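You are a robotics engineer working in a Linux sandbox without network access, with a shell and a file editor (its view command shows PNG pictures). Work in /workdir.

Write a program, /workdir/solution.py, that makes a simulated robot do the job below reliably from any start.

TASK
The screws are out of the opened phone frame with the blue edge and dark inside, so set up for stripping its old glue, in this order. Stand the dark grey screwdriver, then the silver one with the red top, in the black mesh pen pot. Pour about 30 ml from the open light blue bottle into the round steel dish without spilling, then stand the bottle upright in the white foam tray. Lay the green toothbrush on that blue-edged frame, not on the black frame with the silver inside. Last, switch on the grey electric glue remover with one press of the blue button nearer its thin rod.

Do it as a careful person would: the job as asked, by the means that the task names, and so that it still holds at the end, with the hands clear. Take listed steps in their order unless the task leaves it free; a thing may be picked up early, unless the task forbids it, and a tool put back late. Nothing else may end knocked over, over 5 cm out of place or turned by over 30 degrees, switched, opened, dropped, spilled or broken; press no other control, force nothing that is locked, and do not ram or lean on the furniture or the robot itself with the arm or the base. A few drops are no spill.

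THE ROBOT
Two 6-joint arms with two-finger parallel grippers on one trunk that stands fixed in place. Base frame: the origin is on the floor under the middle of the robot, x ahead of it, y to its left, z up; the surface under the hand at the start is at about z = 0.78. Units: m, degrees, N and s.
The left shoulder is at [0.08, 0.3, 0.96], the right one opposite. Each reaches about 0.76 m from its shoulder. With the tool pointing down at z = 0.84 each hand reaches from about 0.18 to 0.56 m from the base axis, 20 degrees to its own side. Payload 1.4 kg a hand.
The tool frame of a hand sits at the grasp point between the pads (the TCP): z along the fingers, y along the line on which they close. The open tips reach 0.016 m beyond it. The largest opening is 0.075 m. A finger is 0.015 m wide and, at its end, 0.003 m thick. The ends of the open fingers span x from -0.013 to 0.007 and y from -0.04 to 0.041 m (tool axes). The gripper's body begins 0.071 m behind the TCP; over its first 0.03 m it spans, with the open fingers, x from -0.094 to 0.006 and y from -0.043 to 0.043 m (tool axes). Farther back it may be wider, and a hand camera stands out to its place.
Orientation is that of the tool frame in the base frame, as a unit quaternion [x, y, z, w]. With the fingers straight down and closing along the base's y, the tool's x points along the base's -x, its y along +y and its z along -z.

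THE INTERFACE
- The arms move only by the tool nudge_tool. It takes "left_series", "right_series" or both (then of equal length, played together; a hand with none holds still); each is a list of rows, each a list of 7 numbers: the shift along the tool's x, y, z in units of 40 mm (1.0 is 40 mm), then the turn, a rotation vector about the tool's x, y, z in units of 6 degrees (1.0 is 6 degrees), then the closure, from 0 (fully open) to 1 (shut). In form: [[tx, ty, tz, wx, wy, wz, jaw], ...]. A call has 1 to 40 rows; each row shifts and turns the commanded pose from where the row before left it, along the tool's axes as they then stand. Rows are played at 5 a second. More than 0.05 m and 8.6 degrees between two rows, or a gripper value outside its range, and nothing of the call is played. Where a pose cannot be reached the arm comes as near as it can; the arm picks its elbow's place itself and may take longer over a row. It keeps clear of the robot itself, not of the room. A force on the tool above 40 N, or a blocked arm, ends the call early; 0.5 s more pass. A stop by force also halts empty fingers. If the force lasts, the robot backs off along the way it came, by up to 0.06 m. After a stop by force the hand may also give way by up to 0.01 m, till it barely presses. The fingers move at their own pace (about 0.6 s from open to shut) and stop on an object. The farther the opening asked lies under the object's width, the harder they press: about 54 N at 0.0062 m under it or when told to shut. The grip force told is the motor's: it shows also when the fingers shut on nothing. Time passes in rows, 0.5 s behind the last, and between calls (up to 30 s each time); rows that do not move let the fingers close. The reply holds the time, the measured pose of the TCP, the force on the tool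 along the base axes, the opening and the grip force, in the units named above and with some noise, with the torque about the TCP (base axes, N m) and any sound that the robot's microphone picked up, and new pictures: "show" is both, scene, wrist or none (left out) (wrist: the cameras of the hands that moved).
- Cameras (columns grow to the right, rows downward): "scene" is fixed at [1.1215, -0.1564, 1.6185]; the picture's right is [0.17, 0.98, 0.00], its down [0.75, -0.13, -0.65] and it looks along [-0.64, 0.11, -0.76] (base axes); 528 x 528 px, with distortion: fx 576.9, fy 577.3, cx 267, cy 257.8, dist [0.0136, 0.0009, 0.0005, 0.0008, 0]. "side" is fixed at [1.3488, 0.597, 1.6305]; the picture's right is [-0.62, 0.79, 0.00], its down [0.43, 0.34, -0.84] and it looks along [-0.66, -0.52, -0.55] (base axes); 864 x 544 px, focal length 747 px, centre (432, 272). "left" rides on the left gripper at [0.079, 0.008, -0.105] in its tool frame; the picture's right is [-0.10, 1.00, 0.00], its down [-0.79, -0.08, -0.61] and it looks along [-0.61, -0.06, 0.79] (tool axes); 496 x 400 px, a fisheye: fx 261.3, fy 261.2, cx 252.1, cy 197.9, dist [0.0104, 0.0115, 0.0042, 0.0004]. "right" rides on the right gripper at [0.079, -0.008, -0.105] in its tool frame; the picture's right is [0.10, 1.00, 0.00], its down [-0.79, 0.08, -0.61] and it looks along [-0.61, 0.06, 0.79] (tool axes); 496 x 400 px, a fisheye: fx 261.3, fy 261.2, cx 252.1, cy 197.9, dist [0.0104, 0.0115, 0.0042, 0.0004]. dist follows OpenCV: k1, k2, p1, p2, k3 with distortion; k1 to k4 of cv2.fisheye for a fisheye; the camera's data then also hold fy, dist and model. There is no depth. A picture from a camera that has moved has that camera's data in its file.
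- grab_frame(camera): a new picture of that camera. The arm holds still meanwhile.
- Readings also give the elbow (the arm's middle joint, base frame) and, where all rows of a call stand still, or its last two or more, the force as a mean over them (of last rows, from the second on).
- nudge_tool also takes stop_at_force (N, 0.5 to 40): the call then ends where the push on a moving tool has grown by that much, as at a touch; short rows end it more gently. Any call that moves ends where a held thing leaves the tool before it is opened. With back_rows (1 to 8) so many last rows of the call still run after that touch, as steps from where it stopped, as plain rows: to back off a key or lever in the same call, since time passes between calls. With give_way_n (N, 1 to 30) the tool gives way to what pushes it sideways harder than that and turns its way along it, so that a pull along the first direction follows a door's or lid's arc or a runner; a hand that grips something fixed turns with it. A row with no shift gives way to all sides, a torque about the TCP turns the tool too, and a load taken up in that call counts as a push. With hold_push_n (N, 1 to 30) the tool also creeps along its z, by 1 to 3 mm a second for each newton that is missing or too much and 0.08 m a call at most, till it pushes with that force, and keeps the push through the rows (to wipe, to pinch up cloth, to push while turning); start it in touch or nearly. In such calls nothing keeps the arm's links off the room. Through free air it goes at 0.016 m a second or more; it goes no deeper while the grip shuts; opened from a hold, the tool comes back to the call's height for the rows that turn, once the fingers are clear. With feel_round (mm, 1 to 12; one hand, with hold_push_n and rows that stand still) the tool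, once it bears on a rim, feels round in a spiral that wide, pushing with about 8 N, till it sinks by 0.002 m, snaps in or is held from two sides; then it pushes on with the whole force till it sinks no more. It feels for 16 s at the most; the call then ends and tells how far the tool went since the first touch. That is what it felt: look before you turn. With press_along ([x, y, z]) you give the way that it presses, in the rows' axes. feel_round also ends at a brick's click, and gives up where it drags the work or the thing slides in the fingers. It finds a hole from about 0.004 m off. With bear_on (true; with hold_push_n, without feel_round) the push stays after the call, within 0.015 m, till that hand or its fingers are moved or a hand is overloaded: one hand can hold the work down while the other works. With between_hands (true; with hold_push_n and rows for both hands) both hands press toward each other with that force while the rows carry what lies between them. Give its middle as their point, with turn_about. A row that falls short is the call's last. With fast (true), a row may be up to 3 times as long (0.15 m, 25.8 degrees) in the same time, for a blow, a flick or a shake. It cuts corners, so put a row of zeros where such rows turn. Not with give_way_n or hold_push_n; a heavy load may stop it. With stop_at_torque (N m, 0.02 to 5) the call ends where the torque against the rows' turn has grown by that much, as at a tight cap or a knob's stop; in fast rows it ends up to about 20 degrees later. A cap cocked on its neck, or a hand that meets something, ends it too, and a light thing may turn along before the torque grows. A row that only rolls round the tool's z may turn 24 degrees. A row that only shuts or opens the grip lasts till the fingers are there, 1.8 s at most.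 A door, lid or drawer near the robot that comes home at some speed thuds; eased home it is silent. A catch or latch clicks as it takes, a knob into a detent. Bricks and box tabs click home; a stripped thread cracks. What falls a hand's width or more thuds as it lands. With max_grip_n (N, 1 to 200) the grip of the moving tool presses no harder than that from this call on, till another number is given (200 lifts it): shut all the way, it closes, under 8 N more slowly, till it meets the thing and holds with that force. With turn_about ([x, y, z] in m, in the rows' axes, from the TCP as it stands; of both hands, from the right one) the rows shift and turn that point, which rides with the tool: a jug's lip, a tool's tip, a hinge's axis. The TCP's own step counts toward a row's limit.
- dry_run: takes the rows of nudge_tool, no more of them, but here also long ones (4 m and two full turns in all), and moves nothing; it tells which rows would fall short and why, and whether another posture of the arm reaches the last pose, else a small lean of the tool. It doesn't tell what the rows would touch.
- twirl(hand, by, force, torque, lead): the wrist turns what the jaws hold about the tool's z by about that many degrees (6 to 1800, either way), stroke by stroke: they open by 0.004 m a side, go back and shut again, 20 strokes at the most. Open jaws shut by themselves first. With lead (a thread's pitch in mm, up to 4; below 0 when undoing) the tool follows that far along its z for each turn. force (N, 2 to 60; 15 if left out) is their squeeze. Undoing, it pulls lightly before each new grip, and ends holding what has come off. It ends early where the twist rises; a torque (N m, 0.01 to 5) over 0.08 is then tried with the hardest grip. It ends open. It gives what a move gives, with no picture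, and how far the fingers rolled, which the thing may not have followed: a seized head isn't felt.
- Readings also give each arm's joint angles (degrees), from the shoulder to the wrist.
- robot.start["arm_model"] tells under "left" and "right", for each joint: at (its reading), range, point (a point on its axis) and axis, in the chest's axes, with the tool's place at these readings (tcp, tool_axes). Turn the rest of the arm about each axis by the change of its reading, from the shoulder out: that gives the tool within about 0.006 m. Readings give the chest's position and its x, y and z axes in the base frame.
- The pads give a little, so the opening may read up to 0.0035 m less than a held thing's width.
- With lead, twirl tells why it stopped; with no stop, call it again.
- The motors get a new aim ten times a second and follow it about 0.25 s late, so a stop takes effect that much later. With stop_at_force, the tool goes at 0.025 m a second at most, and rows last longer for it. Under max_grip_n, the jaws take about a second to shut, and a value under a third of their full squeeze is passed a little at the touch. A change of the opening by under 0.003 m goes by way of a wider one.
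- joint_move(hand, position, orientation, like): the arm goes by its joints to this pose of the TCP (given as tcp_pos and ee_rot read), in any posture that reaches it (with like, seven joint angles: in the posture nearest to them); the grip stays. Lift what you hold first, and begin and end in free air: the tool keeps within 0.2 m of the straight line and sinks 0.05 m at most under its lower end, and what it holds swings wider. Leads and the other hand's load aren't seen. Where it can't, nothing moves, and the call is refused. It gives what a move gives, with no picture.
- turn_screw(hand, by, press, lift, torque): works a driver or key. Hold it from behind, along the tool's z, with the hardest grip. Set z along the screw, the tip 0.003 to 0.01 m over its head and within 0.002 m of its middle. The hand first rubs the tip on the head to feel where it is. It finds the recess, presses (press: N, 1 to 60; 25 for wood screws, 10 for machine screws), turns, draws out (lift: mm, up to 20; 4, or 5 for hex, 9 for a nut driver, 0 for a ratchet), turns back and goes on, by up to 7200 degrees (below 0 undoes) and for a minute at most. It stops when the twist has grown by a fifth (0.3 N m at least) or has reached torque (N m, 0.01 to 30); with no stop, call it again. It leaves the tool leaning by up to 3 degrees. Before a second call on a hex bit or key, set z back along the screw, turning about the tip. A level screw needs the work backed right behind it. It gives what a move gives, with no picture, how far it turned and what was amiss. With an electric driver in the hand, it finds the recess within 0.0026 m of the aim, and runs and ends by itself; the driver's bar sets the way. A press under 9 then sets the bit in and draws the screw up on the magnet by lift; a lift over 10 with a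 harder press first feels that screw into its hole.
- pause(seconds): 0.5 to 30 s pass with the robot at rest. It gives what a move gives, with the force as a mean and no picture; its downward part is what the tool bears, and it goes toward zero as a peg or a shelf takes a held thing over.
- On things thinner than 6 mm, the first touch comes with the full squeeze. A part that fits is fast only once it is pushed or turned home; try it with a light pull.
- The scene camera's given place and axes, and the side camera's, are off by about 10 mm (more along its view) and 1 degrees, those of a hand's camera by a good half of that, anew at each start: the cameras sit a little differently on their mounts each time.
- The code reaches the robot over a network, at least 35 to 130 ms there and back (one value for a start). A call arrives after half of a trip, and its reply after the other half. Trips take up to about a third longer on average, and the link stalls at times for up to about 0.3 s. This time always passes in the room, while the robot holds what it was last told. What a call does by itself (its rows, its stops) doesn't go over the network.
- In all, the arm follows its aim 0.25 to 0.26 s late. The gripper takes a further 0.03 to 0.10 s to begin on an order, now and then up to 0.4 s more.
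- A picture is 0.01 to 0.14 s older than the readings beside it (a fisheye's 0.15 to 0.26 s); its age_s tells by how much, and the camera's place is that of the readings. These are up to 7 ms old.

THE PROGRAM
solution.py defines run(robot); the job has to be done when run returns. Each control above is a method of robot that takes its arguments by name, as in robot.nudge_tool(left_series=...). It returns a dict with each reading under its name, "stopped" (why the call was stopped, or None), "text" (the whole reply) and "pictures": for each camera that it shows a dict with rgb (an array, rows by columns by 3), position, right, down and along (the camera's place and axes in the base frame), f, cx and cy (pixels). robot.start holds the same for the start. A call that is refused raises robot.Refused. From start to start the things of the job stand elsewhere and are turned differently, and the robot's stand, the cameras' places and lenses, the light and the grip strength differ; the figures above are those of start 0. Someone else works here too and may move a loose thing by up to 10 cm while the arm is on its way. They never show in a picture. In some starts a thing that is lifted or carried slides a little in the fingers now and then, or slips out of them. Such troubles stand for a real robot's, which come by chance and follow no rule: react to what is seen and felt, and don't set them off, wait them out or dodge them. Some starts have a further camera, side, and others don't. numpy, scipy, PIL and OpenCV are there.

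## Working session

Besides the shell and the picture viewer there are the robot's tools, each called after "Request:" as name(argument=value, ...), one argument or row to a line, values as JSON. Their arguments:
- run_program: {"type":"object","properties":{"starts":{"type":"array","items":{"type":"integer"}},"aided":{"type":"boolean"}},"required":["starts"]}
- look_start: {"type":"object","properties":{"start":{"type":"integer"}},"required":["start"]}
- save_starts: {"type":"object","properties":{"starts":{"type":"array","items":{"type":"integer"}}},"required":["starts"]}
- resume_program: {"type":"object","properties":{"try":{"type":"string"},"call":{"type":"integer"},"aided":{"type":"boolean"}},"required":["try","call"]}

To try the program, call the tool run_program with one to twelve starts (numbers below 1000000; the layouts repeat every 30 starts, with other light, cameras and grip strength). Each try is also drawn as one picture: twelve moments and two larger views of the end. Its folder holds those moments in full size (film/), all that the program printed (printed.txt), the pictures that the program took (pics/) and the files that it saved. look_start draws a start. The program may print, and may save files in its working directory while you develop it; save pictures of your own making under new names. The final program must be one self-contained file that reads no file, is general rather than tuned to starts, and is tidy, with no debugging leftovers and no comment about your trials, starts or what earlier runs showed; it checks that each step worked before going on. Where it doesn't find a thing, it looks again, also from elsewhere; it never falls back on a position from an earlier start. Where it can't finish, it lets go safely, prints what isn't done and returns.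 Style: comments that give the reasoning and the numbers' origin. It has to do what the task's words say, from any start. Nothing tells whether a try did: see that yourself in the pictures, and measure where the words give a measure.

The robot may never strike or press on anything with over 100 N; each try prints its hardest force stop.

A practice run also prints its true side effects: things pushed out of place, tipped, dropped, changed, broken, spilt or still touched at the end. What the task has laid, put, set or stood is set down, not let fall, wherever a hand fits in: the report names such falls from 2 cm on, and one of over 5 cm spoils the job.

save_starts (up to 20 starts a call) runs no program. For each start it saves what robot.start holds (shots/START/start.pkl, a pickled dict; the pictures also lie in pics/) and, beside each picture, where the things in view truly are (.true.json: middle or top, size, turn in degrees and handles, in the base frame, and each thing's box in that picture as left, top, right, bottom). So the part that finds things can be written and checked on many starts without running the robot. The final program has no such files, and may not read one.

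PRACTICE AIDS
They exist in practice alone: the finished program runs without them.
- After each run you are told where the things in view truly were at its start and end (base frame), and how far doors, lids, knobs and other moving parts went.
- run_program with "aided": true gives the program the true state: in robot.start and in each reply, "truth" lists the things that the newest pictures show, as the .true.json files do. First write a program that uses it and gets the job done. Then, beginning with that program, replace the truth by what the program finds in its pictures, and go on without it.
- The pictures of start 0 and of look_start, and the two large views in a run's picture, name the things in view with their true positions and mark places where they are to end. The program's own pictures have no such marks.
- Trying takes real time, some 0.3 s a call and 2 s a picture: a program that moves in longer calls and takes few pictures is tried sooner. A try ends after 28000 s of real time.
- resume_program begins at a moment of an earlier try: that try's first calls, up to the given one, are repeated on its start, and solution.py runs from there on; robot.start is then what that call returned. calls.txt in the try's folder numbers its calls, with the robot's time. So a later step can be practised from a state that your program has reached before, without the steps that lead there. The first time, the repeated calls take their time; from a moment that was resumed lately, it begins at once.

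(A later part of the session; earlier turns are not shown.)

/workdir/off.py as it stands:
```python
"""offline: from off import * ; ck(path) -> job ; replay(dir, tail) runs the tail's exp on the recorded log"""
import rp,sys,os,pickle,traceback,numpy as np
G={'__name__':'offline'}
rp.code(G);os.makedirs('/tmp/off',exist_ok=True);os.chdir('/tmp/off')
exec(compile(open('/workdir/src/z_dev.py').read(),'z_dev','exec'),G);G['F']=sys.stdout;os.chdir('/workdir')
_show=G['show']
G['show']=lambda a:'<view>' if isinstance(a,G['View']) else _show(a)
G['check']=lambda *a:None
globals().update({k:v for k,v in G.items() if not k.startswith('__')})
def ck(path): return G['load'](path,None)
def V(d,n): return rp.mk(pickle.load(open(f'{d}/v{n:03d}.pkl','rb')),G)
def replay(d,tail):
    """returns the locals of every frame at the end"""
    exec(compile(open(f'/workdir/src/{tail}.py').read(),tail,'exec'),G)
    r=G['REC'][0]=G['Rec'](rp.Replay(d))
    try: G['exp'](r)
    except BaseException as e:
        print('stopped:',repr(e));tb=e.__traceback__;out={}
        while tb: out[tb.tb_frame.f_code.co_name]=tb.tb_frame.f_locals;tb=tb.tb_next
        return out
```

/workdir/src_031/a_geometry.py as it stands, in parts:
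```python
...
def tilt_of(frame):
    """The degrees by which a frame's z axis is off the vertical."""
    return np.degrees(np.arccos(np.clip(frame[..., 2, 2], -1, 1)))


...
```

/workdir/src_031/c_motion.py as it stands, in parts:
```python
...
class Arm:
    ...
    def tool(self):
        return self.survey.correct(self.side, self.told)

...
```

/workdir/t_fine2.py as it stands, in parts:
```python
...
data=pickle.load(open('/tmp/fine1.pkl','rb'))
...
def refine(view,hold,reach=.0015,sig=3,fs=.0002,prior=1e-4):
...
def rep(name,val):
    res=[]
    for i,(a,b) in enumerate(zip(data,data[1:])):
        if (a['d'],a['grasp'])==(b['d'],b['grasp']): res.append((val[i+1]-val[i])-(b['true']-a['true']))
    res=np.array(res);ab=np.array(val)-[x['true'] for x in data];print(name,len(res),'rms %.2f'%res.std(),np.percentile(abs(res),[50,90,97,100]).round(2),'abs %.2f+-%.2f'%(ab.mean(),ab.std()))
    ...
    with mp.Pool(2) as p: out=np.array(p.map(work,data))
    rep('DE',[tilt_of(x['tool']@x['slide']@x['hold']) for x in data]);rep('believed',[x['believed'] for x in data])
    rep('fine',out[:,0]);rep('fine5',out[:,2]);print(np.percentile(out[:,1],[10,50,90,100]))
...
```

```bash
cd /workdir; cat > t_fine3.py <<'E'
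from t_fine2 import *
def work(x):
    v=V(x['d'],x['v']);e=V(x['d'],x['entry']);out=[]
    for kw in(dict(sig=5,reach=.002),dict(sig=4,reach=.002),dict(sig=7,reach=.002),dict(sig=5,reach=.003)):
        h,m=refine(v,x['slide']@x['hold'],**kw);he,_=refine(e,x['eslide']@x['hold'],**kw);out.append([tilt_of(v.tool@h),tilt_of(v.tool@he)])
    return out
with mp.Pool(2) as p: out=np.array(p.map(work,data))
def gauge(name,val):
    res=[];top=0
    for i,(a,b) in enumerate(zip(data,data[1:])):
        same=(a['d'],a['grasp'])==(b['d'],b['grasp']);top=max(top,val[i]) if same else 0
        if same and a['gauge']>9 and b['gauge']>a['gauge']+2: res.append((val[i+1]-top,b['gauge']-a['gauge']))
    x,y=np.array(res).T;k=(x*y).sum()/(x*x).sum();print('   gauge',name,len(x),'slope %.2f rms ml %.2f max %.1f'%(k,(y-k*x).std(),abs(y-k*x).max()))
gauge('believed',[x['believed'] for x in data]);gauge('true',[x['true'] for x in data]);gauge('DE',[tilt_of(x['tool']@x['slide']@x['hold']) for x in data])
for j in range(4):
    rep('tip %d'%j,out[:,j,0]);gauge('tip',out[:,j,0]);d=out[:,j,0]-out[:,j,1];print('   tip-entry',np.percentile(d,[3,10,25,50,75,90,97]).round(2))
# runs without any slide: scatter of the measured hold
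for j in range(4):
    dd=[]
    for i,(a,b) in enumerate(zip(data,data[1:])):
        if (a['d'],a['grasp'])==(b['d'],b['grasp']) and np.allclose(a['hold'],b['hold'],atol=2e-3) and abs((b['true']-a['true'])-(b['believed']-a['believed']))<1: dd.append((out[i+1,j,0]-out[i,j,0])-(b['believed']-a['believed']))
    print(len(dd),np.std(dd).round(2),np.sort(np.abs(dd))[-6:].round(2))
E
time OMP_NUM_THREADS=1 python3 t_fine3.py
```

```text
   gauge believed 43 slope 3.74 rms ml 4.53 max 17.4
   gauge true 43 slope 4.13 rms ml 2.19 max 5.0
   gauge DE 43 slope 4.04 rms ml 3.11 max 8.1
tip 0 122 rms 0.56 [0.38 0.85 1.24 1.7 ] abs -0.69+-0.79
   gauge tip 43 slope 4.19 rms ml 2.34 max 6.7
   tip-entry [-2.37 -1.49 -1.02 -0.53 -0.04  0.54  0.86]
tip 1 122 rms 0.52 [0.39 0.81 1.07 1.6 ] abs -0.62+-0.74
   gauge tip 43 slope 4.25 rms ml 2.22 max 5.4
   tip-entry [-2.39 -1.37 -0.94 -0.51  0.02  0.46  0.77]
tip 2 122 rms 0.82 [0.38 1.   1.47 5.7 ] abs -0.71+-1.02
   gauge tip 43 slope 3.53 rms ml 3.67 max 17.1
   tip-entry [-2.57 -1.63 -1.05 -0.54 -0.09  0.63  1.06]
tip 3 122 rms 0.63 [0.38 0.91 1.44 2.22] abs -0.92+-0.83
   gauge tip 43 slope 4.28 rms ml 2.53 max 8.2
   tip-entry [-2.5  -1.52 -1.2  -0.58  0.1   0.73  0.96]
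84 0.39 [0.49 0.54 0.87 1.09 1.13 2.33]
84 0.34 [0.48 0.49 0.52 0.61 1.2  1.94]
84 0.84 [0.73 0.81 1.34 1.35 2.9  6.32]
84 0.35 [0.57 0.68 0.92 0.97 1.   1.21]
real	0m16.632s
user	0m29.954s
sys	0m1.249s
```

```bash
cd /workdir; ls; wc -l src/*.py; cat build.sh
```

```text
__pycache__
ana.py
ana2.py
boxfit.py
build.sh
crop.py
dishcrop.py
ed.py
final_031.py
geo.py
grip.py
gt.pkl
kin.py
mem.txt
mock.py
o0.txt
o1.txt
off.py
p.out
pics
probe.npz
rp.py
runs
sfm.py
sheet.py
shots
solution.py
src
src_028
src_029
src_030
src_031
src_old
start0
t_all.py
t_bcol.py
t_bot.py
t_bv.py
t_cal.py
t_chk.py
t_chk2.py
t_close.py
t_col.py
t_dbg.py
t_det.py
t_dish.py
t_disp.py
t_edge.py
t_edge2.py
t_entry.py
t_false.py
t_fine0.py
t_fine1.py
t_fine2.py
t_fine3.py
t_fit.py
t_gauge.py
t_gt.py
t_hand.py
t_held.py
t_hm.py
t_hm2.py
t_hm3.py
t_hov.py
t_hov2.py
t_hov3.py
t_ip.py
t_ip2.py
t_ip3.py
t_ip4.py
t_kin.py
t_lag.py
t_lag2.py
t_lev.py
t_lev2.py
t_lev3.py
t_map.py
t_mc.py
t_mc2.py
t_mem.py
t_ortho.py
t_ov.py
t_ov2.py
t_peek.py
t_plan.py
t_pot2.py
t_pot3.py
t_potcrop.py
t_pourlog.py
t_probe.py
t_probe2.py
t_prof.py
t_rect.py
t_sag.py
t_seq.py
t_sl2.py
t_sl3.py
t_sl4.py
t_sl5.py
t_sl6.py
t_slide.py
t_stock.py
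t_sum.py
t_sur.py
t_sw.py
t_sw2.py
t_sw3.py
t_sw4.py
t_sw5.py
t_sw6.py
t_tie.py
t_tip.py
t_tone.py
t_top.py
t_tr.py
t_tr2.py
t_tr3.py
t_tr4.py
t_tr5.py
t_tr6.py
t_tr7.py
t_turn.py
t_turn2.py
t_why.py
tab.py
tab2.py
view
   217 src/a_geometry.py
   355 src/b_survey.py
   361 src/c_motion.py
   273 src/d_sight.py
   131 src/e_gauge.py
   131 src/f_cell.py
   169 src/g_ways.py
   336 src/h_hands.py
   261 src/i_job.py
    26 src/z_cal.py
    83 src/z_dev.py
     1 src/z_full.py
     4 src/z_noside.py
    14 src/z_p15.py
     4 src/z_res.py
  2366 total
#!/bin/bash
cd /workdir
if [ -n "$1" ]; then cat src/[a-y]_*.py src/z_dev.py src/$1.py > solution.py; else cat src/[a-y]_*.py | grep -v '#D$' > solution.py; fi
python3 -m py_compile solution.py
```

```bash
cd /workdir; cat src/i_job.py
```

```text
# ---------------------------------------------------------------------------
# The job
# ---------------------------------------------------------------------------

class Job(Handler):
    WANTED = 30.0   # ml
    # Near the horizontal, one more degree tips out a wedge of the bottle's inside: 34 mm wide
    # and from 20 to 124 mm behind the lip, which makes 4.6 ml. At other tilts it is less.
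    FLOW = 4.6
    FIRST_TILT = 83.0   # degrees; a half-full bottle is about to run, and one three quarters full has given under 20 ml

    def __init__(self, robot):
        super().__init__(robot)
        self.gauge, self.poured = None, 0.0   # ml in the dish
        self.clicked, self.first_display = False, None
        self.upset = False   # whether the last thing tried has gone wrong

    def settle_in(self, model, target, way_to, seen, may_turn=False):
        """Bring a thing to its place, unless it has been let go or has slipped there already, and see that it is."""
        if model in self.released and np.hypot(*(self.released[model] - self.places[target])[:2, 3]) < 0.12 and seen():
            return
        arm = next((arm for arm in self.arms.values() if arm.thing is model), None)
        arm = arm or self.fetch(model, [way_to(self.locate(target)[0])], may_turn)
        self.released[model] = self.deliver(arm, way_to, target)
        if model.tube:
            self.remember(model, self.released[model])
        if not seen():
            raise Setback(f"the {model.name} is not to be seen at the {target.name}")

    # -- the screwdrivers

    def in_pot(self, model):
        """Whether a screwdriver's cap shows at the pot's rim, as it does when the tip is on the floor."""
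        views = []
        for slant in (0.0, 0.4, 0.4):
            views.append(self.peek(self.places[POT][:3, 3] + 0.08 * UP, slant, avoid=views))
            _, pot = self.nearby(POT, self.places[POT], views[-1:])

            def frames(direction, lean, back):
                return standing(pot, model, direction, lean, 0 * lean, back, 0 * lean)
            score, numbers = optimise(lambda numbers: POTTED[model].score(frames(*numbers), views[-1:]),
                                      [(-np.pi, np.pi), (0.2, 0.72), (0.02, 0.037)], self.random)
            note("in pot", model, score, numbers, pot, views[-1])  #D
            if score > 0.77:   # a cap that is merely out of sight scores up to 0.76
                self.potted[model] = pose(position=-pot[:3, 3]) @ frames(*numbers)
                self.remember(POT, self.places[POT])
                break
        return model in self.potted

    def stand_driver(self, model):
        self.settle_in(model, POT, lambda pot: into_pot(pot, model), lambda: self.in_pot(model), may_turn=True)

    # -- the bottle

    def measure(self, arm):
        """The millilitres in the dish, seen past the bottle from always the same place."""
        for _ in range(3):
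            dish = self.places[DISH]
            lookout = self.gauge and pose(position=dish[:3, 3]) @ self.gauge.lookout
            if not (self.gauge and self.gauge.camera == arm.side and arm.lean(lookout) < SAFE_TILT + 7
                    and arm.slack(q := arm.chain.backward(lookout)) > 0.03 and arm.gap(q) > 0.012):
                # Refraction shifts the floor's picture the more, the lower the camera looks in.
                self.gauge, lookout = None, self.viewpoint([arm], dish[:3, 3] + 0.01 * UP, 0.92, 0.08, far=0.17)[1]
            arm.travel(lookout)
            arm.settle(lookout, 0.002)
            view = arm.look()
            self.check_hold(arm, view)
            if self.still_there(DISH, [view]):
                self.gauge = self.gauge or Gauge(view, dish, self.poured)
                amount, match = self.gauge.read(view, dish)
                note("gauge", 0, amount, match, dish, view)  #D
                if match > 0.85:   # at the right depth the floor matches by about 0.95 or more
                    return amount
            self.locate(DISH)
        raise Setback("the inside of the dish cannot be seen")

    def tip(self, arm, frames, numbers, aim):
        """Tilt the bottle to `aim` degrees till the flow ends, and back; returns the hand's steepest pose."""
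        def sweep(start, end, pace):
            tilts = np.linspace(start, end, 2 + int(abs(end - start) / 4))[1:]
            arm.drive(arm.chain.backward(frames(*numbers, tilts) @ inverse(arm.hold)), pace)

        # The soft joints are up to 2 degrees off their command, so the last bit is crept up on.
        command = aim - 3
        try:
            sweep(ENTRY_TILT, 70, GENTLE)
            sweep(70, command, CREEP)
            while tilt_of(arm.tool @ arm.hold) < aim - 0.25 and command < aim + 4:
                step = np.clip(0.8 * (aim - tilt_of(arm.tool @ arm.hold)), 0.3, 1.5)
                sweep(command, command + step, CREEP)
                command += step
            arm.send([arm.aim] * 25)   # the flow dies away within 5 s
            note("tipped", aim, command, tilt_of(arm.tool @ arm.hold), apply(arm.tool @ arm.hold, BOTTLE_LIP[None] * UP)[0] - self.places[DISH][:3, 3], arm.look())  #D
            return arm.tool
        finally:
            sweep(tilt_of(arm.tool @ arm.hold), ENTRY_TILT, GENTLE)

    def pour(self):
        """Tilt the bottle a little farther each time, and measure what is in the dish in between."""
        ways = [over_dish(self.locate(DISH)[0]), into_tray(self.locate(TRAY)[0])]
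        arm = self.fetch(BOTTLE, ways)
        numbers, steepest, amounts = None, None, []
        for turns in range(20):
            self.poured = self.measure(arm)
            amounts.append(self.poured)
            missing = self.WANTED - self.poured
            if missing < (2.5 if turns < 9 else 5):
                print(f"The dish holds about {self.poured:.0f} ml.")
                return
            if inverse(arm.hold)[2, 3] > 0.088:   # the shoulder begins 90 mm above the foot
                raise Setback("the bottle has slid down in the fingers, and has to be taken anew")
            frames, numbers = self.approach(arm, over_dish, DISH, numbers)
            # The steps count from the hand's last tilt, as the weight of a sliding bottle lessens its own.
            # So no step gives more than is missing; after one that gave nothing, 3 ml more are risked.
            # The first 8 ml hardly show, hence the limit.
            dry = turns and amounts[-1] < amounts[-2] + 1.5
            step = min((missing + 3 * dry) / self.FLOW, 3.5)
            aim = tilt_of(steepest @ arm.hold) + step if turns else self.FIRST_TILT
            # A bottle that holds enough has begun to run by 100 degrees, and is empty at 112.
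            if aim > (112 if self.poured > 5 else 100):
                break
            steepest = self.tip(arm, frames, numbers, aim)
            # A reckoning, which stands only if the dish has to be gauged from a new place.
            if turns and self.poured > 5:
                self.poured += self.FLOW * step
        raise Setback(f"the bottle gives no more than {self.poured:.0f} ml")

    def rests(self, model, target, look, reach):
        """Whether a thing is seen with that look, no farther than `reach` from the target's middle."""
        views = []
        for slant in (*look.slants[::-1], 0.4):
            guess = self.released[model]
            views.append(self.peek(apply(guess, model.shape[:, :3]).mean(0), slant, avoid=views))
            score, frame = self.nearby(look, look.lying(*guess[:2, 3], heading(guess)), views[-2:])
            _, place = self.nearby(target, self.places[target], views[-2:])
            offset = (inverse(place) @ frame)[:2, 3]
            note("rests", model, score, frame, _, place, offset, views[-1])  #D
            if score > self.FAIR and (abs(offset) < reach).all():
                return True
        return False

    def stand_bottle(self):
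        # The tray's floor is 170 by 80 mm and the bottle 37 mm wide.
        self.settle_in(BOTTLE, TRAY, into_tray, lambda: self.rests(BOTTLE, TRAY, STOOD_BOTTLE, (0.065, 0.024)))

    # -- the toothbrush and the glue remover

    def lay_toothbrush(self):
        # The frame is 150 by 72 mm.
        self.settle_in(TOOTHBRUSH, FRAME, onto_frame, lambda: self.rests(TOOTHBRUSH, FRAME, LAID_BRUSH, (0.04, 0.025)))

    def shows_off(self):
        """Find the glue remover and tell whether the display between its buttons still reads as at first."""
        frame, views = self.locate(REMOVER)
        cells = plan_grid(np.arange(-0.033, -0.009, 0.00025), np.arange(-0.006, 0.006, 0.00025), 0.0265)
        display = views[0].sample(views[0].smooth[..., 1].copy(), apply(frame, cells))
        if self.first_display is None:
            self.first_display = display[12:-12, 10:-10].copy()
        match = cv2.matchTemplate(display, self.first_display, cv2.TM_CCOEFF_NORMED).max()
        note("display", match)  #D
        return match > 0.76   # the same letters match by over 0.85, and the running speed by under 0.65

    def press(self, frame):
        """Press the power button with the shut fingertips until it clicks."""
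        def tools(spin, pitch, roll):
            slanted = turn("z", spin) @ turn("y", pitch) @ turn("x", roll) @ DOWN
            # The lowest part of the fingertips (10 by 6 mm) is to meet the button's middle, 28 mm up.
            low = np.clip(-10 * slanted[..., 2, :2], -1, 1) * [0.005, 0.003]
            return pose(position=frame[:3, 3] + 0.028 * UP) @ slanted @ shift(-0.001 - low[..., 0], -low[..., 1], -TIP)

        options = []
        for arm in self.arms.values():
            self.park(arm)
        for arm in self.arms.values():
            def merit(numbers):
                run = shift(z=np.array([0.05, -0.003])) @ tools(*numbers)[:, None]
                return arm.merit([(run, 0.0, NOTHING, ())]) - 0.5 * np.hypot(*numbers[1:])
            value, numbers = self.best_of(merit, [(-np.pi, np.pi), (-0.5, 0.5), (-0.3, 0.3)])
            note("plan", arm.side, value, numbers)  #D
            options.append((value, arm, tools(*numbers)))
        value, arm, tool = max(options, key=lambda option: option[0])
        if value < 0:
            raise Setback("no hand can reach the power button")
        arm.opening = 0.05
        arm.travel(shift(z=0.05) @ tool)
        self.check_neighbours(arm)
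        view = arm.look()
        score, seen = BUTTONS.refit(frame, [view])
        note("hover", REMOVER, score, seen, drift(seen, frame), view)  #D
        if score < 0.6 or drift(seen, frame) > 0.008:
            raise Setback("the glue remover is no longer where it was")
        tool = pose(position=(seen - frame)[:3, 3] / 2) @ tool
        arm.grip(0.0)
        arm.line(shift(z=0.02) @ tool, GENTLE)
        arm.settle(shift(z=0.012) @ tool, 0.002)
        arm.settle(shift(z=0.006) @ tool)
        # Down in small steps, never back, so that there is one press only. The soft joints
        # give about 1 mm for each newton, so even the last step presses with under 15 N.
        start = arm.aim
        for depth in np.arange(0.002, 0.025, 0.002):
            arm.send([shift(z=-depth) @ start])
            note("press", depth, (arm.tool - tool)[:3, 3], arm.reply[arm.side + "_ft_force"])  #D
            if "click" in arm.reply.get("heard", ""):
                self.clicked = True
                break
        arm.line(shift(z=0.05) @ tool, GENTLE)

    def switch_on(self):
        """One press only: a second one would switch it off again."""
        off = self.shows_off()
        if off and not self.clicked:
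            self.press(self.places[REMOVER])
            off = self.shows_off()
        if off:
            raise Setback("its display has not changed")

    # -- the whole

    def attempt(self, task, step):
        """Try a step up to five times. After a setback it begins again, from what is then seen."""
        for _ in range(5):
            try:
                if self.upset:
                    self.recover()
                self.upset = False
                step(self)
                return True
            except (Setback, self.robot.Refused, *BREAKDOWNS) as trouble:
                print(f"Could not {task}: {trouble}.")
                note("SETBACK", trouble, traceback.format_exc() * isinstance(trouble, BREAKDOWNS))  #D
                self.upset = True
        return False

    def work(self, steps):
        """Do the steps in their order. None needs the one before it, but all need the preparations."""
        done = []
        for task, step in steps:
            check(self, str(STEPS.index((task, step))))  #D
            if self.attempt(task, step):
                done.append(task)
            elif not self.places:
                break
        self.attempt("take the hands away", Job.recover)
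        for task, _ in steps:
            print("Done:" if task in done else "Not done:", task)


STEPS = [("get to know the bench", Job.get_bearings),
         ("find the things", Job.take_stock),
         ("stand the dark grey screwdriver in the pen pot", lambda job: job.stand_driver(GREY_DRIVER)),
         ("stand the silver screwdriver in the pen pot", lambda job: job.stand_driver(SILVER_DRIVER)),
         ("pour 30 ml into the steel dish", Job.pour),
         ("stand the bottle in the foam tray", Job.stand_bottle),
         ("lay the toothbrush on the blue-edged frame", Job.lay_toothbrush),
         ("switch on the glue remover", Job.switch_on)]


def run(robot):
    Job(robot).work(STEPS)
```

```bash
cd /workdir; cat src/h_hands.py; cat src/e_gauge.py
```

```text
# ---------------------------------------------------------------------------
# Finding, taking and putting down
# ---------------------------------------------------------------------------

class Handler(Cell):
    SURE, FAIR = 0.8, 0.7                  # things score 0.85 and more in close pictures, look-alikes under 0.8
    EXTENT = (0.05, -0.9), (0.9, 0.7)      # the part of the bench that the arms can reach
    ROOMY = 0.33                           # a plan with this merit leaves the fingers some 6 mm

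    def __init__(self, robot):
        super().__init__(robot)
        self.places = {}   # model -> its pose, as last seen
        self.released = {}   # model -> the pose in which it left the hand, at its place or by a slip
        self.potted = {}   # screwdriver -> its pose from the pot's foot
        self.random = np.random.default_rng(0)

    # -- finding

    def remember(self, model, frame):
        self.places[model] = frame
        if model.tube:
            self.room.note_tube(model.name, frame[:2, 3], *model.tube)
        else:   # it is seen to lie in the open, so the low tents beside it are those over its flat neighbours
            self.room.flatten(apply(frame, model.shape[:, :3]).mean(0), 0.12, 0.075)
        for driver, inside in self.potted.items():
            self.room.shapes[driver.name] = carried(pose(position=self.places[POT][:3, 3]) @ inside, driver.shape)

    def take_stock(self):
        views = self.survey.views
        tops = {level: TopView(views, level, *self.EXTENT) for level in {model.level for model in THINGS}}
        for model in THINGS:
            for _, frame in model.find(views, tops[model.level])[:1]:
                self.remember(model, frame)

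    def guesses(self, model):
        """Where to look for a thing: where it was last, then what new and ever wider looks suggest."""
        if model in self.places:
            yield self.places[model]
        for wider in (0, 3):
            views = []
            for arm in self.arms.values():
                if wider and not arm.thing:
                    views += self.look_round(arm, wider)
                self.park(arm)
            views += self.watch()
            for score, frame in model.find(views, TopView(views, model.level, *self.EXTENT))[:2]:
                note("guess", model, score, frame)  #D
                if score > 0.45:
                    yield frame

    def nearby(self, model, guess, views, reach=0.16):
        """The best score and pose at the guess, or else within `reach` of it."""
        fits = [model.refit(guess, views, 0.003)]
        if fits[0][0] < self.SURE:
            top = TopView(views, model.level, guess[:2, 3] - reach - 0.04, guess[:2, 3] + reach + 0.04)
            fits += [fit for fit in model.find(views, top) if apart(fit[1], guess) < reach]
        return max(fits, key=lambda fit: fit[0])

    def inspect(self, model, guess):
        """A thing's score and pose in two new close pictures of the guess, and those pictures."""
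        middle, views = apply(guess, model.shape[:, :3]).mean(0), []
        if model.tube:
            self.room.tubes["guess"] = guess[:2, 3], *model.tube
        for slant in model.slants:
            views.append(self.peek(middle, slant, far=0.25 if model in (POT, BOTTLE) else 0.19, avoid=views))
        score, frame = self.nearby(model, guess, views)
        note("locate", model, score, frame, views)  #D
        # A find off to the side does not count: half of it may be out of sight.
        return score * (apart(frame, guess) < 0.02), frame, views

    def locate(self, model):
        """Where a thing is now, and the close pictures that show it."""
        def inspections():
            for guess in self.guesses(model):
                for _ in range(3):
                    score, frame, views = self.inspect(model, guess)
                    yield score, frame, views
                    # It may have been moved, perhaps between the two pictures.
                    score, guess = self.nearby(model, guess, views[-1:] + self.watch())
                    note("moved?", model, score, guess)  #D
                    if score < 0.6:
                        break

        # Poor light or the dark floor behind the bench's edge can leave no more than a fair likeness. That
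        # will do at the thing's last place, and within a shove of it if the whole bench has nothing better.
        best = 0, None
        for score, frame, views in inspections():
            moved = apart(frame, self.places[model]) if model in self.places else 0.1
            if score > (self.FAIR if moved < 0.012 else self.SURE):
                break
            best = max(best, (score * (moved < 0.12), frame), key=lambda fit: fit[0])
        else:
            score, frame, views = self.inspect(model, best[1]) if best[0] > self.FAIR else (0, None, None)
        self.room.tubes.pop("guess", None)
        if score < self.FAIR:
            raise Setback(f"the {model.name} is not to be found")
        self.remember(model, frame)
        return frame, views

    def still_there(self, model, views):
        score, frame = model.refit(self.places[model], views, 0.003)
        note("there?", model, score, drift(frame, self.places[model]), views)  #D
        return score > 0.57 and drift(frame, self.places[model]) < 0.009

    def check_neighbours(self, arm, *others):
        """Before a hand goes down: make sure that no tall thing, but for the `others`, has been moved into its way."""
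        here = arm.tool
        for model in {POT, BOTTLE}.intersection(self.places).difference(others):
            before = self.places[model]
            if apart(here @ shift(z=-0.08), before) < 0.32:
                score, frame = self.nearby(model, before, self.watch(), 0.115)   # things are moved by 10 cm at most
                note("near", model, apart(here @ shift(z=-0.08), before), score, apart(frame, before))  #D
                if score > 0.62 and apart(frame, before) > 0.02:
                    if apart(self.locate(model)[0], before) > 0.01:
                        raise Setback(f"the {model.name} has been moved")
                    self.park(arm.other)
                    arm.travel(here)

    def free_places(self, model):
        """Resting poses on the bare bench, with 25 mm of room all round."""
        top = TopView(self.watch(), 0.0, *self.EXTENT)
        parts, _ = ndimage.label(top.shows(BARE) == 0)
        bare = (parts == 0) | (np.bincount(parts.ravel())[parts] < 12)   # specks of dirt do not count
        room = ndimage.distance_transform_edt(bare, sampling=top.CELL).astype(np.float32)
        cells = top.grid[::12, ::12][room[::12, ::12] > 0.025]
        cell, yaw = combinations(np.arange(len(cells)), np.arange(16) * np.pi / 8)
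        places = model.lying(*cells[cell, :2].T, yaw)
        if len(places):
            places = places[(top.sample(room, apply(places, model.shape[:, :3])) - model.shape[:, 3]).min(1) > 0.02]
        return self.random.permutation(places)

    # -- planning

    def best_of(self, merit, bounds):
        """The random search can get stuck, so it starts anew while the plan is tight."""
        results = [optimise(merit, bounds, self.random)]
        while len(results) < 4 and -5 < max(value for value, _ in results) < 0.55:
            results.append(optimise(merit, bounds, self.random))
        return max(results, key=lambda result: result[0])

    def plan_grasp(self, model, grasp, frames, ways, opening):
        """How to take a thing so that these ways go best too: the merit, the arm and its pose.

        The thing may lie at any one of `frames`; the one that is best is returned last.
        """
        options, count = [], 1 + len(grasp.bounds)
        bounds = [(0, len(frames) - 0.01), *grasp.bounds] + [bound for _, more in ways for bound in more]
        for arm in self.arms.values():
            def merit(numbers):
                frame = frames[numbers[0].astype(int)]
                tool = grasp.tools(frame, *numbers[1:count])
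                return fetching_merit(arm, model, frame, tool, opening, ways, numbers[count:])
            value, numbers = self.best_of(merit, bounds)
            note("plan", model, arm.side, value, numbers)  #D
            frame = frames[int(numbers[0])]
            options.append((value, arm, grasp.tools(frame, *numbers[1:count]), frame))
        return max(options, key=lambda option: option[0])

    def plan_way(self, arm, way, usual):
        """Good numbers for a way, with the thing as it lies in the hand; the `usual` ones while they do."""
        def merit(numbers):
            return carrying_merit(arm, arm.thing, arm.hold, [way], numbers)

        if usual is not None and merit(usual[:, None])[0] > self.ROOMY:
            return usual
        value, numbers = self.best_of(merit, way[1])
        note("way", arm.thing, arm.side, value, numbers)  #D
        if value < 0.05:
            raise Setback(f"the {arm.thing.name} cannot get there as it is held")
        return numbers

    def turning_plan(self, model, frame, ways, opening):
        """How to lay a screwdriver on a free place from which it gets into the pot more easily."""
        places = self.free_places(model)
        if not len(places):
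            return -np.inf, None, None, None
        grasps = [(arm, TURNING_GRASPS[model].tools(frame, tilt, flip))
                  for arm in self.arms.values() for tilt in (-0.3, 0, 0.3, 0.55) for flip in (0, 1)]
        merits = np.array([fetching_merit(arm, model, frame, np.tile(tool, (len(places), 1, 1)), opening,
                                          [onto_bench(places)], [np.arange(len(places))]) for arm, tool in grasps])
        easy = merits.max(0) >= min(0.7, merits.max() - 0.1)
        second, _, _, place = self.plan_grasp(model, GRASPS[model], places[easy], ways, GRASPS[model].width + 0.018)
        merits = merits[:, drift(places, place).argmin()]
        return min(merits.max(), second), *grasps[merits.argmax()], place

    # -- taking

    def fetch(self, model, ways, may_turn=False):
        """Find a thing and take it in a way that suits what is to follow; returns the arm."""
        frame, views = self.locate(model)
        for arm in self.arms.values():
            self.park(arm)
        grasp = GRASPS[model]
        merit, arm, tool, _ = self.plan_grasp(model, grasp, frame[None], ways, grasp.fingers(frame, views)[0])
        if may_turn and merit < self.ROOMY:
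            turning = TURNING_GRASPS[model]
            better, turner, first, place = self.turning_plan(model, frame, ways, turning.fingers(frame, views)[0])
            if better > merit + 0.1:
                self.take(turner, first, model, turning, views)
                self.remember(model, self.deliver(turner, lambda _: onto_bench(place[None])))
                return self.fetch(model, ways)
        if merit < 0.1:
            raise Setback(f"no hand can take the {model.name} to its place")
        self.take(arm, tool, model, grasp, views)
        return arm

    def take(self, arm, tool, model, grasp, views):
        """Grasp a thing that has just been located in these views, and lift it."""
        frame = self.places[model]
        opening, aside = grasp.fingers(frame, views)
        hold = inverse(tool) @ frame
        self.park(arm.other)
        arm.opening = max(opening, 0.05)
        arm.travel(tool @ shift(z=-HOVER))
        self.check_neighbours(arm, model)
        view = arm.look()
        score, seen = model.refit(frame, [view], 0.004)
        note("hover", model, score, seen, drift(seen, frame), view)  #D
        # This picture is taken in nearly the posture of the grasp, so it has the last word sideways. Along its
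        # line of sight it can be 2 cm off: there the earlier ones stand, and the fixed cameras settle a doubt.
        if score < 0.6 or (drift(seen, frame) > 0.015 and not self.still_there(model, self.watch())):
            raise Setback(f"the {model.name} is no longer where it was")
        across = tool[:3, 1] * ((seen @ inverse(hold) - tool)[:3, 3] @ tool[:3, 1])
        frame = pose(position=across) @ frame
        tool = pose(position=across + aside * frame[:3, 1]) @ tool
        arm.opening = opening
        arm.line(tool @ shift(z=-0.025))
        arm.settle(tool @ shift(z=-0.02), 0.002)
        miss = arm.settle(tool)
        note("down", model, miss, arm.tool)  #D
        if miss > 0.005:
            raise Setback(f"something is in the way of the fingers at the {model.name}")
        arm.grip(0.0)
        note("shut", model, arm.width, arm.look())  #D
        if not grasp.width - 0.0055 < arm.width < grasp.width + 0.004:   # the pads give by up to 3.5 mm
            raise Setback(f"the fingers did not close on the {model.name}")
        # The pads centre the thing and square it, so only its place between them is in question.
        actual = inverse(arm.tool) @ frame
        swing = turn("y", rotvec(actual @ inverse(hold))[1])
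        arm.carry(model, pose((swing @ hold)[:3, :3], actual[:3, 3] * [1, 0, 1]))
        self.room.tubes.pop(model.name, None)
        arm.line(lifted(model, arm.tool), GENTLE)
        self.check_hold(arm, arm.look())

    def check_hold(self, arm, view):
        """Make sure that the thing is still in the hand; returns whether it lies there as before."""
        model = arm.thing
        note("hold", model, arm.width, view, arm.hold)  #D
        if arm.width < 0.003:
            raise Setback(f"the {model.name} has slipped out of the fingers")
        if model is TOOTHBRUSH:   # it is held in the middle, so its weight cannot swing it
            return True
        if model is BOTTLE:
            slide = bottle_slide(view, arm.hold)
        else:
            slide = driver_slide(model, [view, *self.overview()], arm.hold)
        if alike(slide, np.eye(4), 0.004, 0.07):   # three times the fits' scatter
            return True
        arm.carry(model, slide @ arm.hold)
        return False

    # -- putting down

    def approach(self, arm, way_to, target, numbers=None):
        """Bring the held thing to where its way to the target begins; returns that way and its numbers.

        On the way there the target may be moved or the thing may slide, so both are looked at again.
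        """
        confirmed = target is None
        for _ in range(5):
            way = way_to(self.places.get(target))
            self.park(arm.other)
            numbers = self.plan_way(arm, way, numbers)
            entry = way[0](*numbers)[0] @ inverse(arm.hold)
            arm.travel(entry)
            self.check_neighbours(arm, arm.thing, target)
            arm.settle(entry, 0.003)
            view = arm.look()
            if not self.check_hold(arm, view):
                continue
            if confirmed or self.still_there(target, [view, *self.watch()]):
                return way[0], numbers
            before = self.places[target]
            confirmed = drift(self.locate(target)[0], before) < 0.005   # then the arm only hid it
        raise Setback(f"the {arm.thing.name} cannot be lined up with its place")

    def deliver(self, arm, way_to, target=None):
        """Put the held thing down and withdraw; returns the pose in which it was let go."""
        model = arm.thing
        frames, numbers = self.approach(arm, way_to, target)
        run = frames(*numbers) @ inverse(arm.hold)
        arm.line(blend(run[-1], run[0], 0.008 / apart(run[-1], run[0])), GENTLE)
        miss = arm.settle(run[-1], 0.0015)
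        view = arm.look()  #D
        note("put", model, miss, arm.width, view)  #D
        if target: self.still_there(target, [view, *self.watch()])  #D
        # Some way may be missing because it has slid and touched down early. The bare bench holds no other surprise.
        if miss > 0.018 and target:
            raise Setback(f"the {model.name} met something on its way down")
        if miss > 0.004:
            arm.line(arm.tool, GENTLE)   # takes the push off, so that the opening hand does not drop
        arm.grip(release_width(model))
        arm.carry(None)
        for tool in withdrawal(model, run):
            arm.line(tool, GENTLE)
        return frames(*numbers)[-1]

    def recover(self):
        """After a setback: put down whatever is held, on a free place, and take both hands away."""
        for arm in self.arms.values():
            model = arm.thing
            if model and arm.width < 0.003:
                # It has slipped out, and is somewhere below the hand. It gets a wide berth till it is found.
                frame = self.released[model] = arm.tool @ arm.hold
                self.places[model] = model.lying(*frame[:2, 3], heading(frame))
                if model.tube:
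                    self.room.tubes[model.name] = frame[:2, 3], model.tube[0] + 0.03, model.tube[1], 1.0
                arm.carry(None)
            elif not model and arm.width < FULL_OPEN - 0.01:
                arm.grip(arm.width + 0.01)
            if arm.tool[2, 3] < BENCH + 0.13:
                # A load is lifted; empty fingers are drawn back along themselves, off whatever lies between them.
                up, back = (0.04, 0.0) if arm.thing else (0.01, 0.04)
                try:
                    arm.line(shift(z=up) @ arm.tool @ shift(z=-back), GENTLE)
                except Setback:
                    pass   # the way to the rest pose is planned from wherever the hand is
            self.park(arm)
        for arm in self.arms.values():
            model = arm.thing
            if model:
                way = onto_bench(np.array([self.places[model], *self.free_places(model)]))
                self.remember(model, self.deliver(arm, lambda _: way))
                self.park(arm)


# ---------------------------------------------------------------------------
# Measuring how a thing has slid in the fingers, and what is in the dish
# ---------------------------------------------------------------------------

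# The screwdrivers beyond the fingers: places along them, and their radii there.
OUTLINES = {GREY_DRIVER: ([-0.05, -0.026, -0.023, 0.023, 0.031, 0.033, 0.052],
                          [0.0045, 0.0045, 0.0062, 0.0062, 0.003, 0.0016, 0.001]),
            SILVER_DRIVER: ([0.034, 0.062, 0.07, 0.091, 0.103, 0.112, 0.132],
                            [0.0047, 0.0047, 0.0057, 0.0057, 0.003, 0.0016, 0.001])}


def driver_slide(model, views, hold):
    """How a held screwdriver has swung about the fingertips; the first view is the hand's own.

    Each camera alone is easily misled by other edges, but they agree only on the true outline.
    """
    places, radii = OUTLINES[model]
    along = np.linspace(places[0], places[-1], 50)
    radius = np.interp(along, places, radii)[:, None]
    angles = np.radians(np.arange(-70, 71, 2))
    slides = shift(z=0.011) @ turn("y", angles) @ shift(z=-0.011)
    frames, scores = views[0].tool @ slides @ hold, []
    aside, askew = combinations(np.linspace(-0.004, 0.004, 9), np.linspace(-0.05, 0.05, 7))   # a camera's error
    errors = (aside[:, None] + askew[:, None] * (along - along[0]))[:, None, :, None]
    for view in views:
        across = unit(np.cross(frames[:, :3, 0], frames[:, :3, 3] - view.eye))[:, None]
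        axis = apply(frames, along[:, None] * [1, 0, 0]) + across * errors
        pixel = max(apart(view.frame, frames[0]) / view.lens["f"], 0.0006)
        step = np.min([np.linalg.norm(view.sample(view.smooth, axis + side * (radius + pixel))
                                      - view.sample(view.smooth, axis + side * np.maximum(radius - pixel, 0)), axis=-1)
                       for side in (across, -across)], 0)
        scores.append((step / (step + 25)).mean(-1).max(0))
    scores = np.mean(scores, 0)
    note("swing", np.degrees(angles[scores.argmax()]), scores.max(), scores.max() - scores[abs(angles) < 0.08].max(), views)  #D
    # The true outline scores about 0.55 and a wrong one under 0.4.
    return slides[scores.argmax()] if scores.max() > scores[abs(angles) < 0.08].max() + 0.1 else np.eye(4)


def bottle_slide(view, hold):
    """How the held bottle has slid, by its outline in the hand's camera: along the pads, and turning between them."""
    eye = apply(inverse(view.tool @ hold), view.eye[None])[0]
    toward = unit(eye * [1, 1, 0])
    across, edges = np.cross(UP, toward), []   # points on the outline, each with the way out
    # The body up to the fingers, then the shoulder and the neck, which show between them.
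    for z in np.r_[0.004:inverse(hold)[2, 3] - 0.016:0.002, 0.095:0.104:0.002, 0.108:0.119:0.002]:
        radius = np.interp(z, [0.09, 0.102, 0.105, 0.106], [0.0182, 0.012, 0.0112, 0.0086])
        slope = 0.52 * (0.09 < z < 0.105)
        ahead = (radius - slope * (eye[2] - z)) / (eye @ toward)   # where the line of sight grazes it
        for sign in (-1, 1):
            out = sign * np.sqrt(1 - ahead ** 2) * across + ahead * toward
            edges.append((z * UP + radius * out, unit(out + slope * UP)))
    for z, radius, out, count in ((0.0, 0.0168, -UP, 20), (0.12, 0.0086, UP, 10)):   # the foot and the lip
        half = np.sign((z * UP - eye) @ out) * toward   # the half of the circle that sticks out
        edges += [(z * UP + radius * (np.sin(a) * across + np.cos(a) * half), out) for a in np.linspace(-1, 1, count)]
    points, outs = np.array(edges).swapaxes(0, 1)
    pairs = np.vstack([points - 0.0006 * outs, points + 0.0006 * outs])
    usual = np.array([0.018, 0.014, 0.4, 0.003, 0.05])   # down, outward and turned; then the fingers' play

    def slides(down, outward, angle):
        along = np.multiply.outer(outward, np.cross([0, 1, 0], hold[:3, 2])) - np.multiply.outer(down, hold[:3, 2])
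        return pose(position=along) @ turn("y", angle)

    def cost(numbers):
        wobble = turn(hold[:3, :3] @ toward, numbers[4])
        bottles = view.tool @ shift(y=numbers[3]) @ slides(*numbers[:3]) @ wobble @ hold
        step = np.linalg.norm(np.subtract(*np.split(view.sample(view.smooth, apply(bottles, pairs)), 2, 1)), axis=-1)
        # A step of 40 in colour is a fair edge, and a stronger one counts little more.
        return 0.02 * np.square(numbers.T / usual).sum(1) - (step / (step + 40)).mean(1)

    # Its weight can draw it twice as far down, till the fingers are at its shoulder.
    best = differential_evolution(cost, np.c_[-usual, usual * [2, 1, 1, 1, 1]], strategy="rand1bin", mutation=0.5,
                                  recombination=0.9, popsize=60, tol=0.002, seed=0, polish=False,
                                  updating="deferred", vectorized=True)
    note("slide", -best.fun, slides(*best.x[:3]), np.degrees(best.x[2]))  #D
    # The true outline scores 0.55 or more, and a wrong one under 0.45.
    return slides(*best.x[:3]) if -best.fun > 0.47 else np.eye(4)


class Gauge:
    """Measures the clear liquid in the dish by how far refraction lifts the shiny edge of its floor."""

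    # The inside as radius and height over the floor, measured in close pictures:
    # a flat floor, a fillet, and a sloping wall up to the rim.
    INSIDE = np.array([[0.0, 0.0], [0.0328, 0.0], [0.0355, 0.0009], [0.0376, 0.0033], [0.0445, 0.0233]])
    RIM, INDEX = 0.045, 1.38   # the rim's outer radius; the refractive index of isopropyl alcohol

    def __init__(self, view, dish, known):
        """Take a picture with a `known` amount as the reference. Later ones must be from the same place."""
        self.camera, self.lookout = view.camera, pose(position=-dish[:3, 3]) @ view.tool
        self.depths = np.linspace(0, 0.015, 151)
        areas = np.pi * np.interp(self.depths[1:], *self.INSIDE[1:, ::-1].T) ** 2
        self.volumes = 1e6 * self.depths[1] * np.r_[0, np.cumsum(areas)]
        self.reference = self.edges(view, self.rim(view, dish), np.interp(known, self.volumes, self.depths))

    def rim(self, view, dish):
        """The middle of the rim as this very picture shows it, to a fraction of a pixel."""
        centre, outward = dish[:3, 3] + DISH.tube[1] * UP, ring(1.0, 0.0, count=120)[:, :3]
        for reach in (0.008, 0.003, 0.002):
            steps = np.linspace(-reach, reach, 41)
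            colours = view.sample(view.smooth, centre + outward[:, None] * (self.RIM + steps)[:, None])
            # Going outward, grey steel turns to orange: the bench, or its mirror image in the outer wall.
            rise = ndimage.gaussian_filter1d(colours[..., 0] - colours[..., 2], 0.008 / reach, order=1)
            rays = centre + self.RIM * outward - view.eye
            slopes = outward - UP * ((outward * rays).sum(1) / rays[:, 2])[:, None]
            found, move = steps[rise.argmax(1)], np.zeros(3)
            for tolerance in (reach, 0.001, 0.0004, 0.0004):
                weight = rise.max(1).clip(0) / (1 + ((found - slopes @ move) / tolerance) ** 2)
                move = np.linalg.lstsq(slopes * weight[:, None], found * weight, rcond=None)[0]
            centre = centre + move
        return centre

    def edges(self, view, rim, depth):
        """How the brightness changes across the far fillet, looked up where this depth would show it."""
        radii = np.linspace(0.029, 0.0392, 52)
        heights = np.interp(radii, *self.INSIDE.T)
        angles = np.arctan2(*(rim - view.eye)[1::-1]) + np.linspace(-1.1, 1.1, 100)[:, None]
        points = rim + np.stack(np.broadcast_arrays(radii * np.cos(angles), radii * np.sin(angles),
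                                                    heights - self.INSIDE[-1, 1]), -1)
        rays = unit(points - view.eye)
        bent = np.sqrt(self.INDEX ** 2 - 1 + rays[..., 2] ** 2)   # Snell's law
        lift = np.maximum(depth - heights, 0) * (1 / abs(rays[..., 2]) - 1 / bent)
        shade = view.sample(view.tones, points + lift[..., None] * rays * [1, 1, 0])[..., 0]
        return unit(ndimage.gaussian_filter1d(shade.mean(0), 1.5, order=1))

    def read(self, view, dish):
        """The millilitres in the dish, and how well (0 to 1) its floor then matches the reference."""
        rim = self.rim(view, dish)
        matches = [self.edges(view, rim, depth) @ self.reference for depth in self.depths]
        return self.volumes[np.argmax(matches)], max(matches)
```

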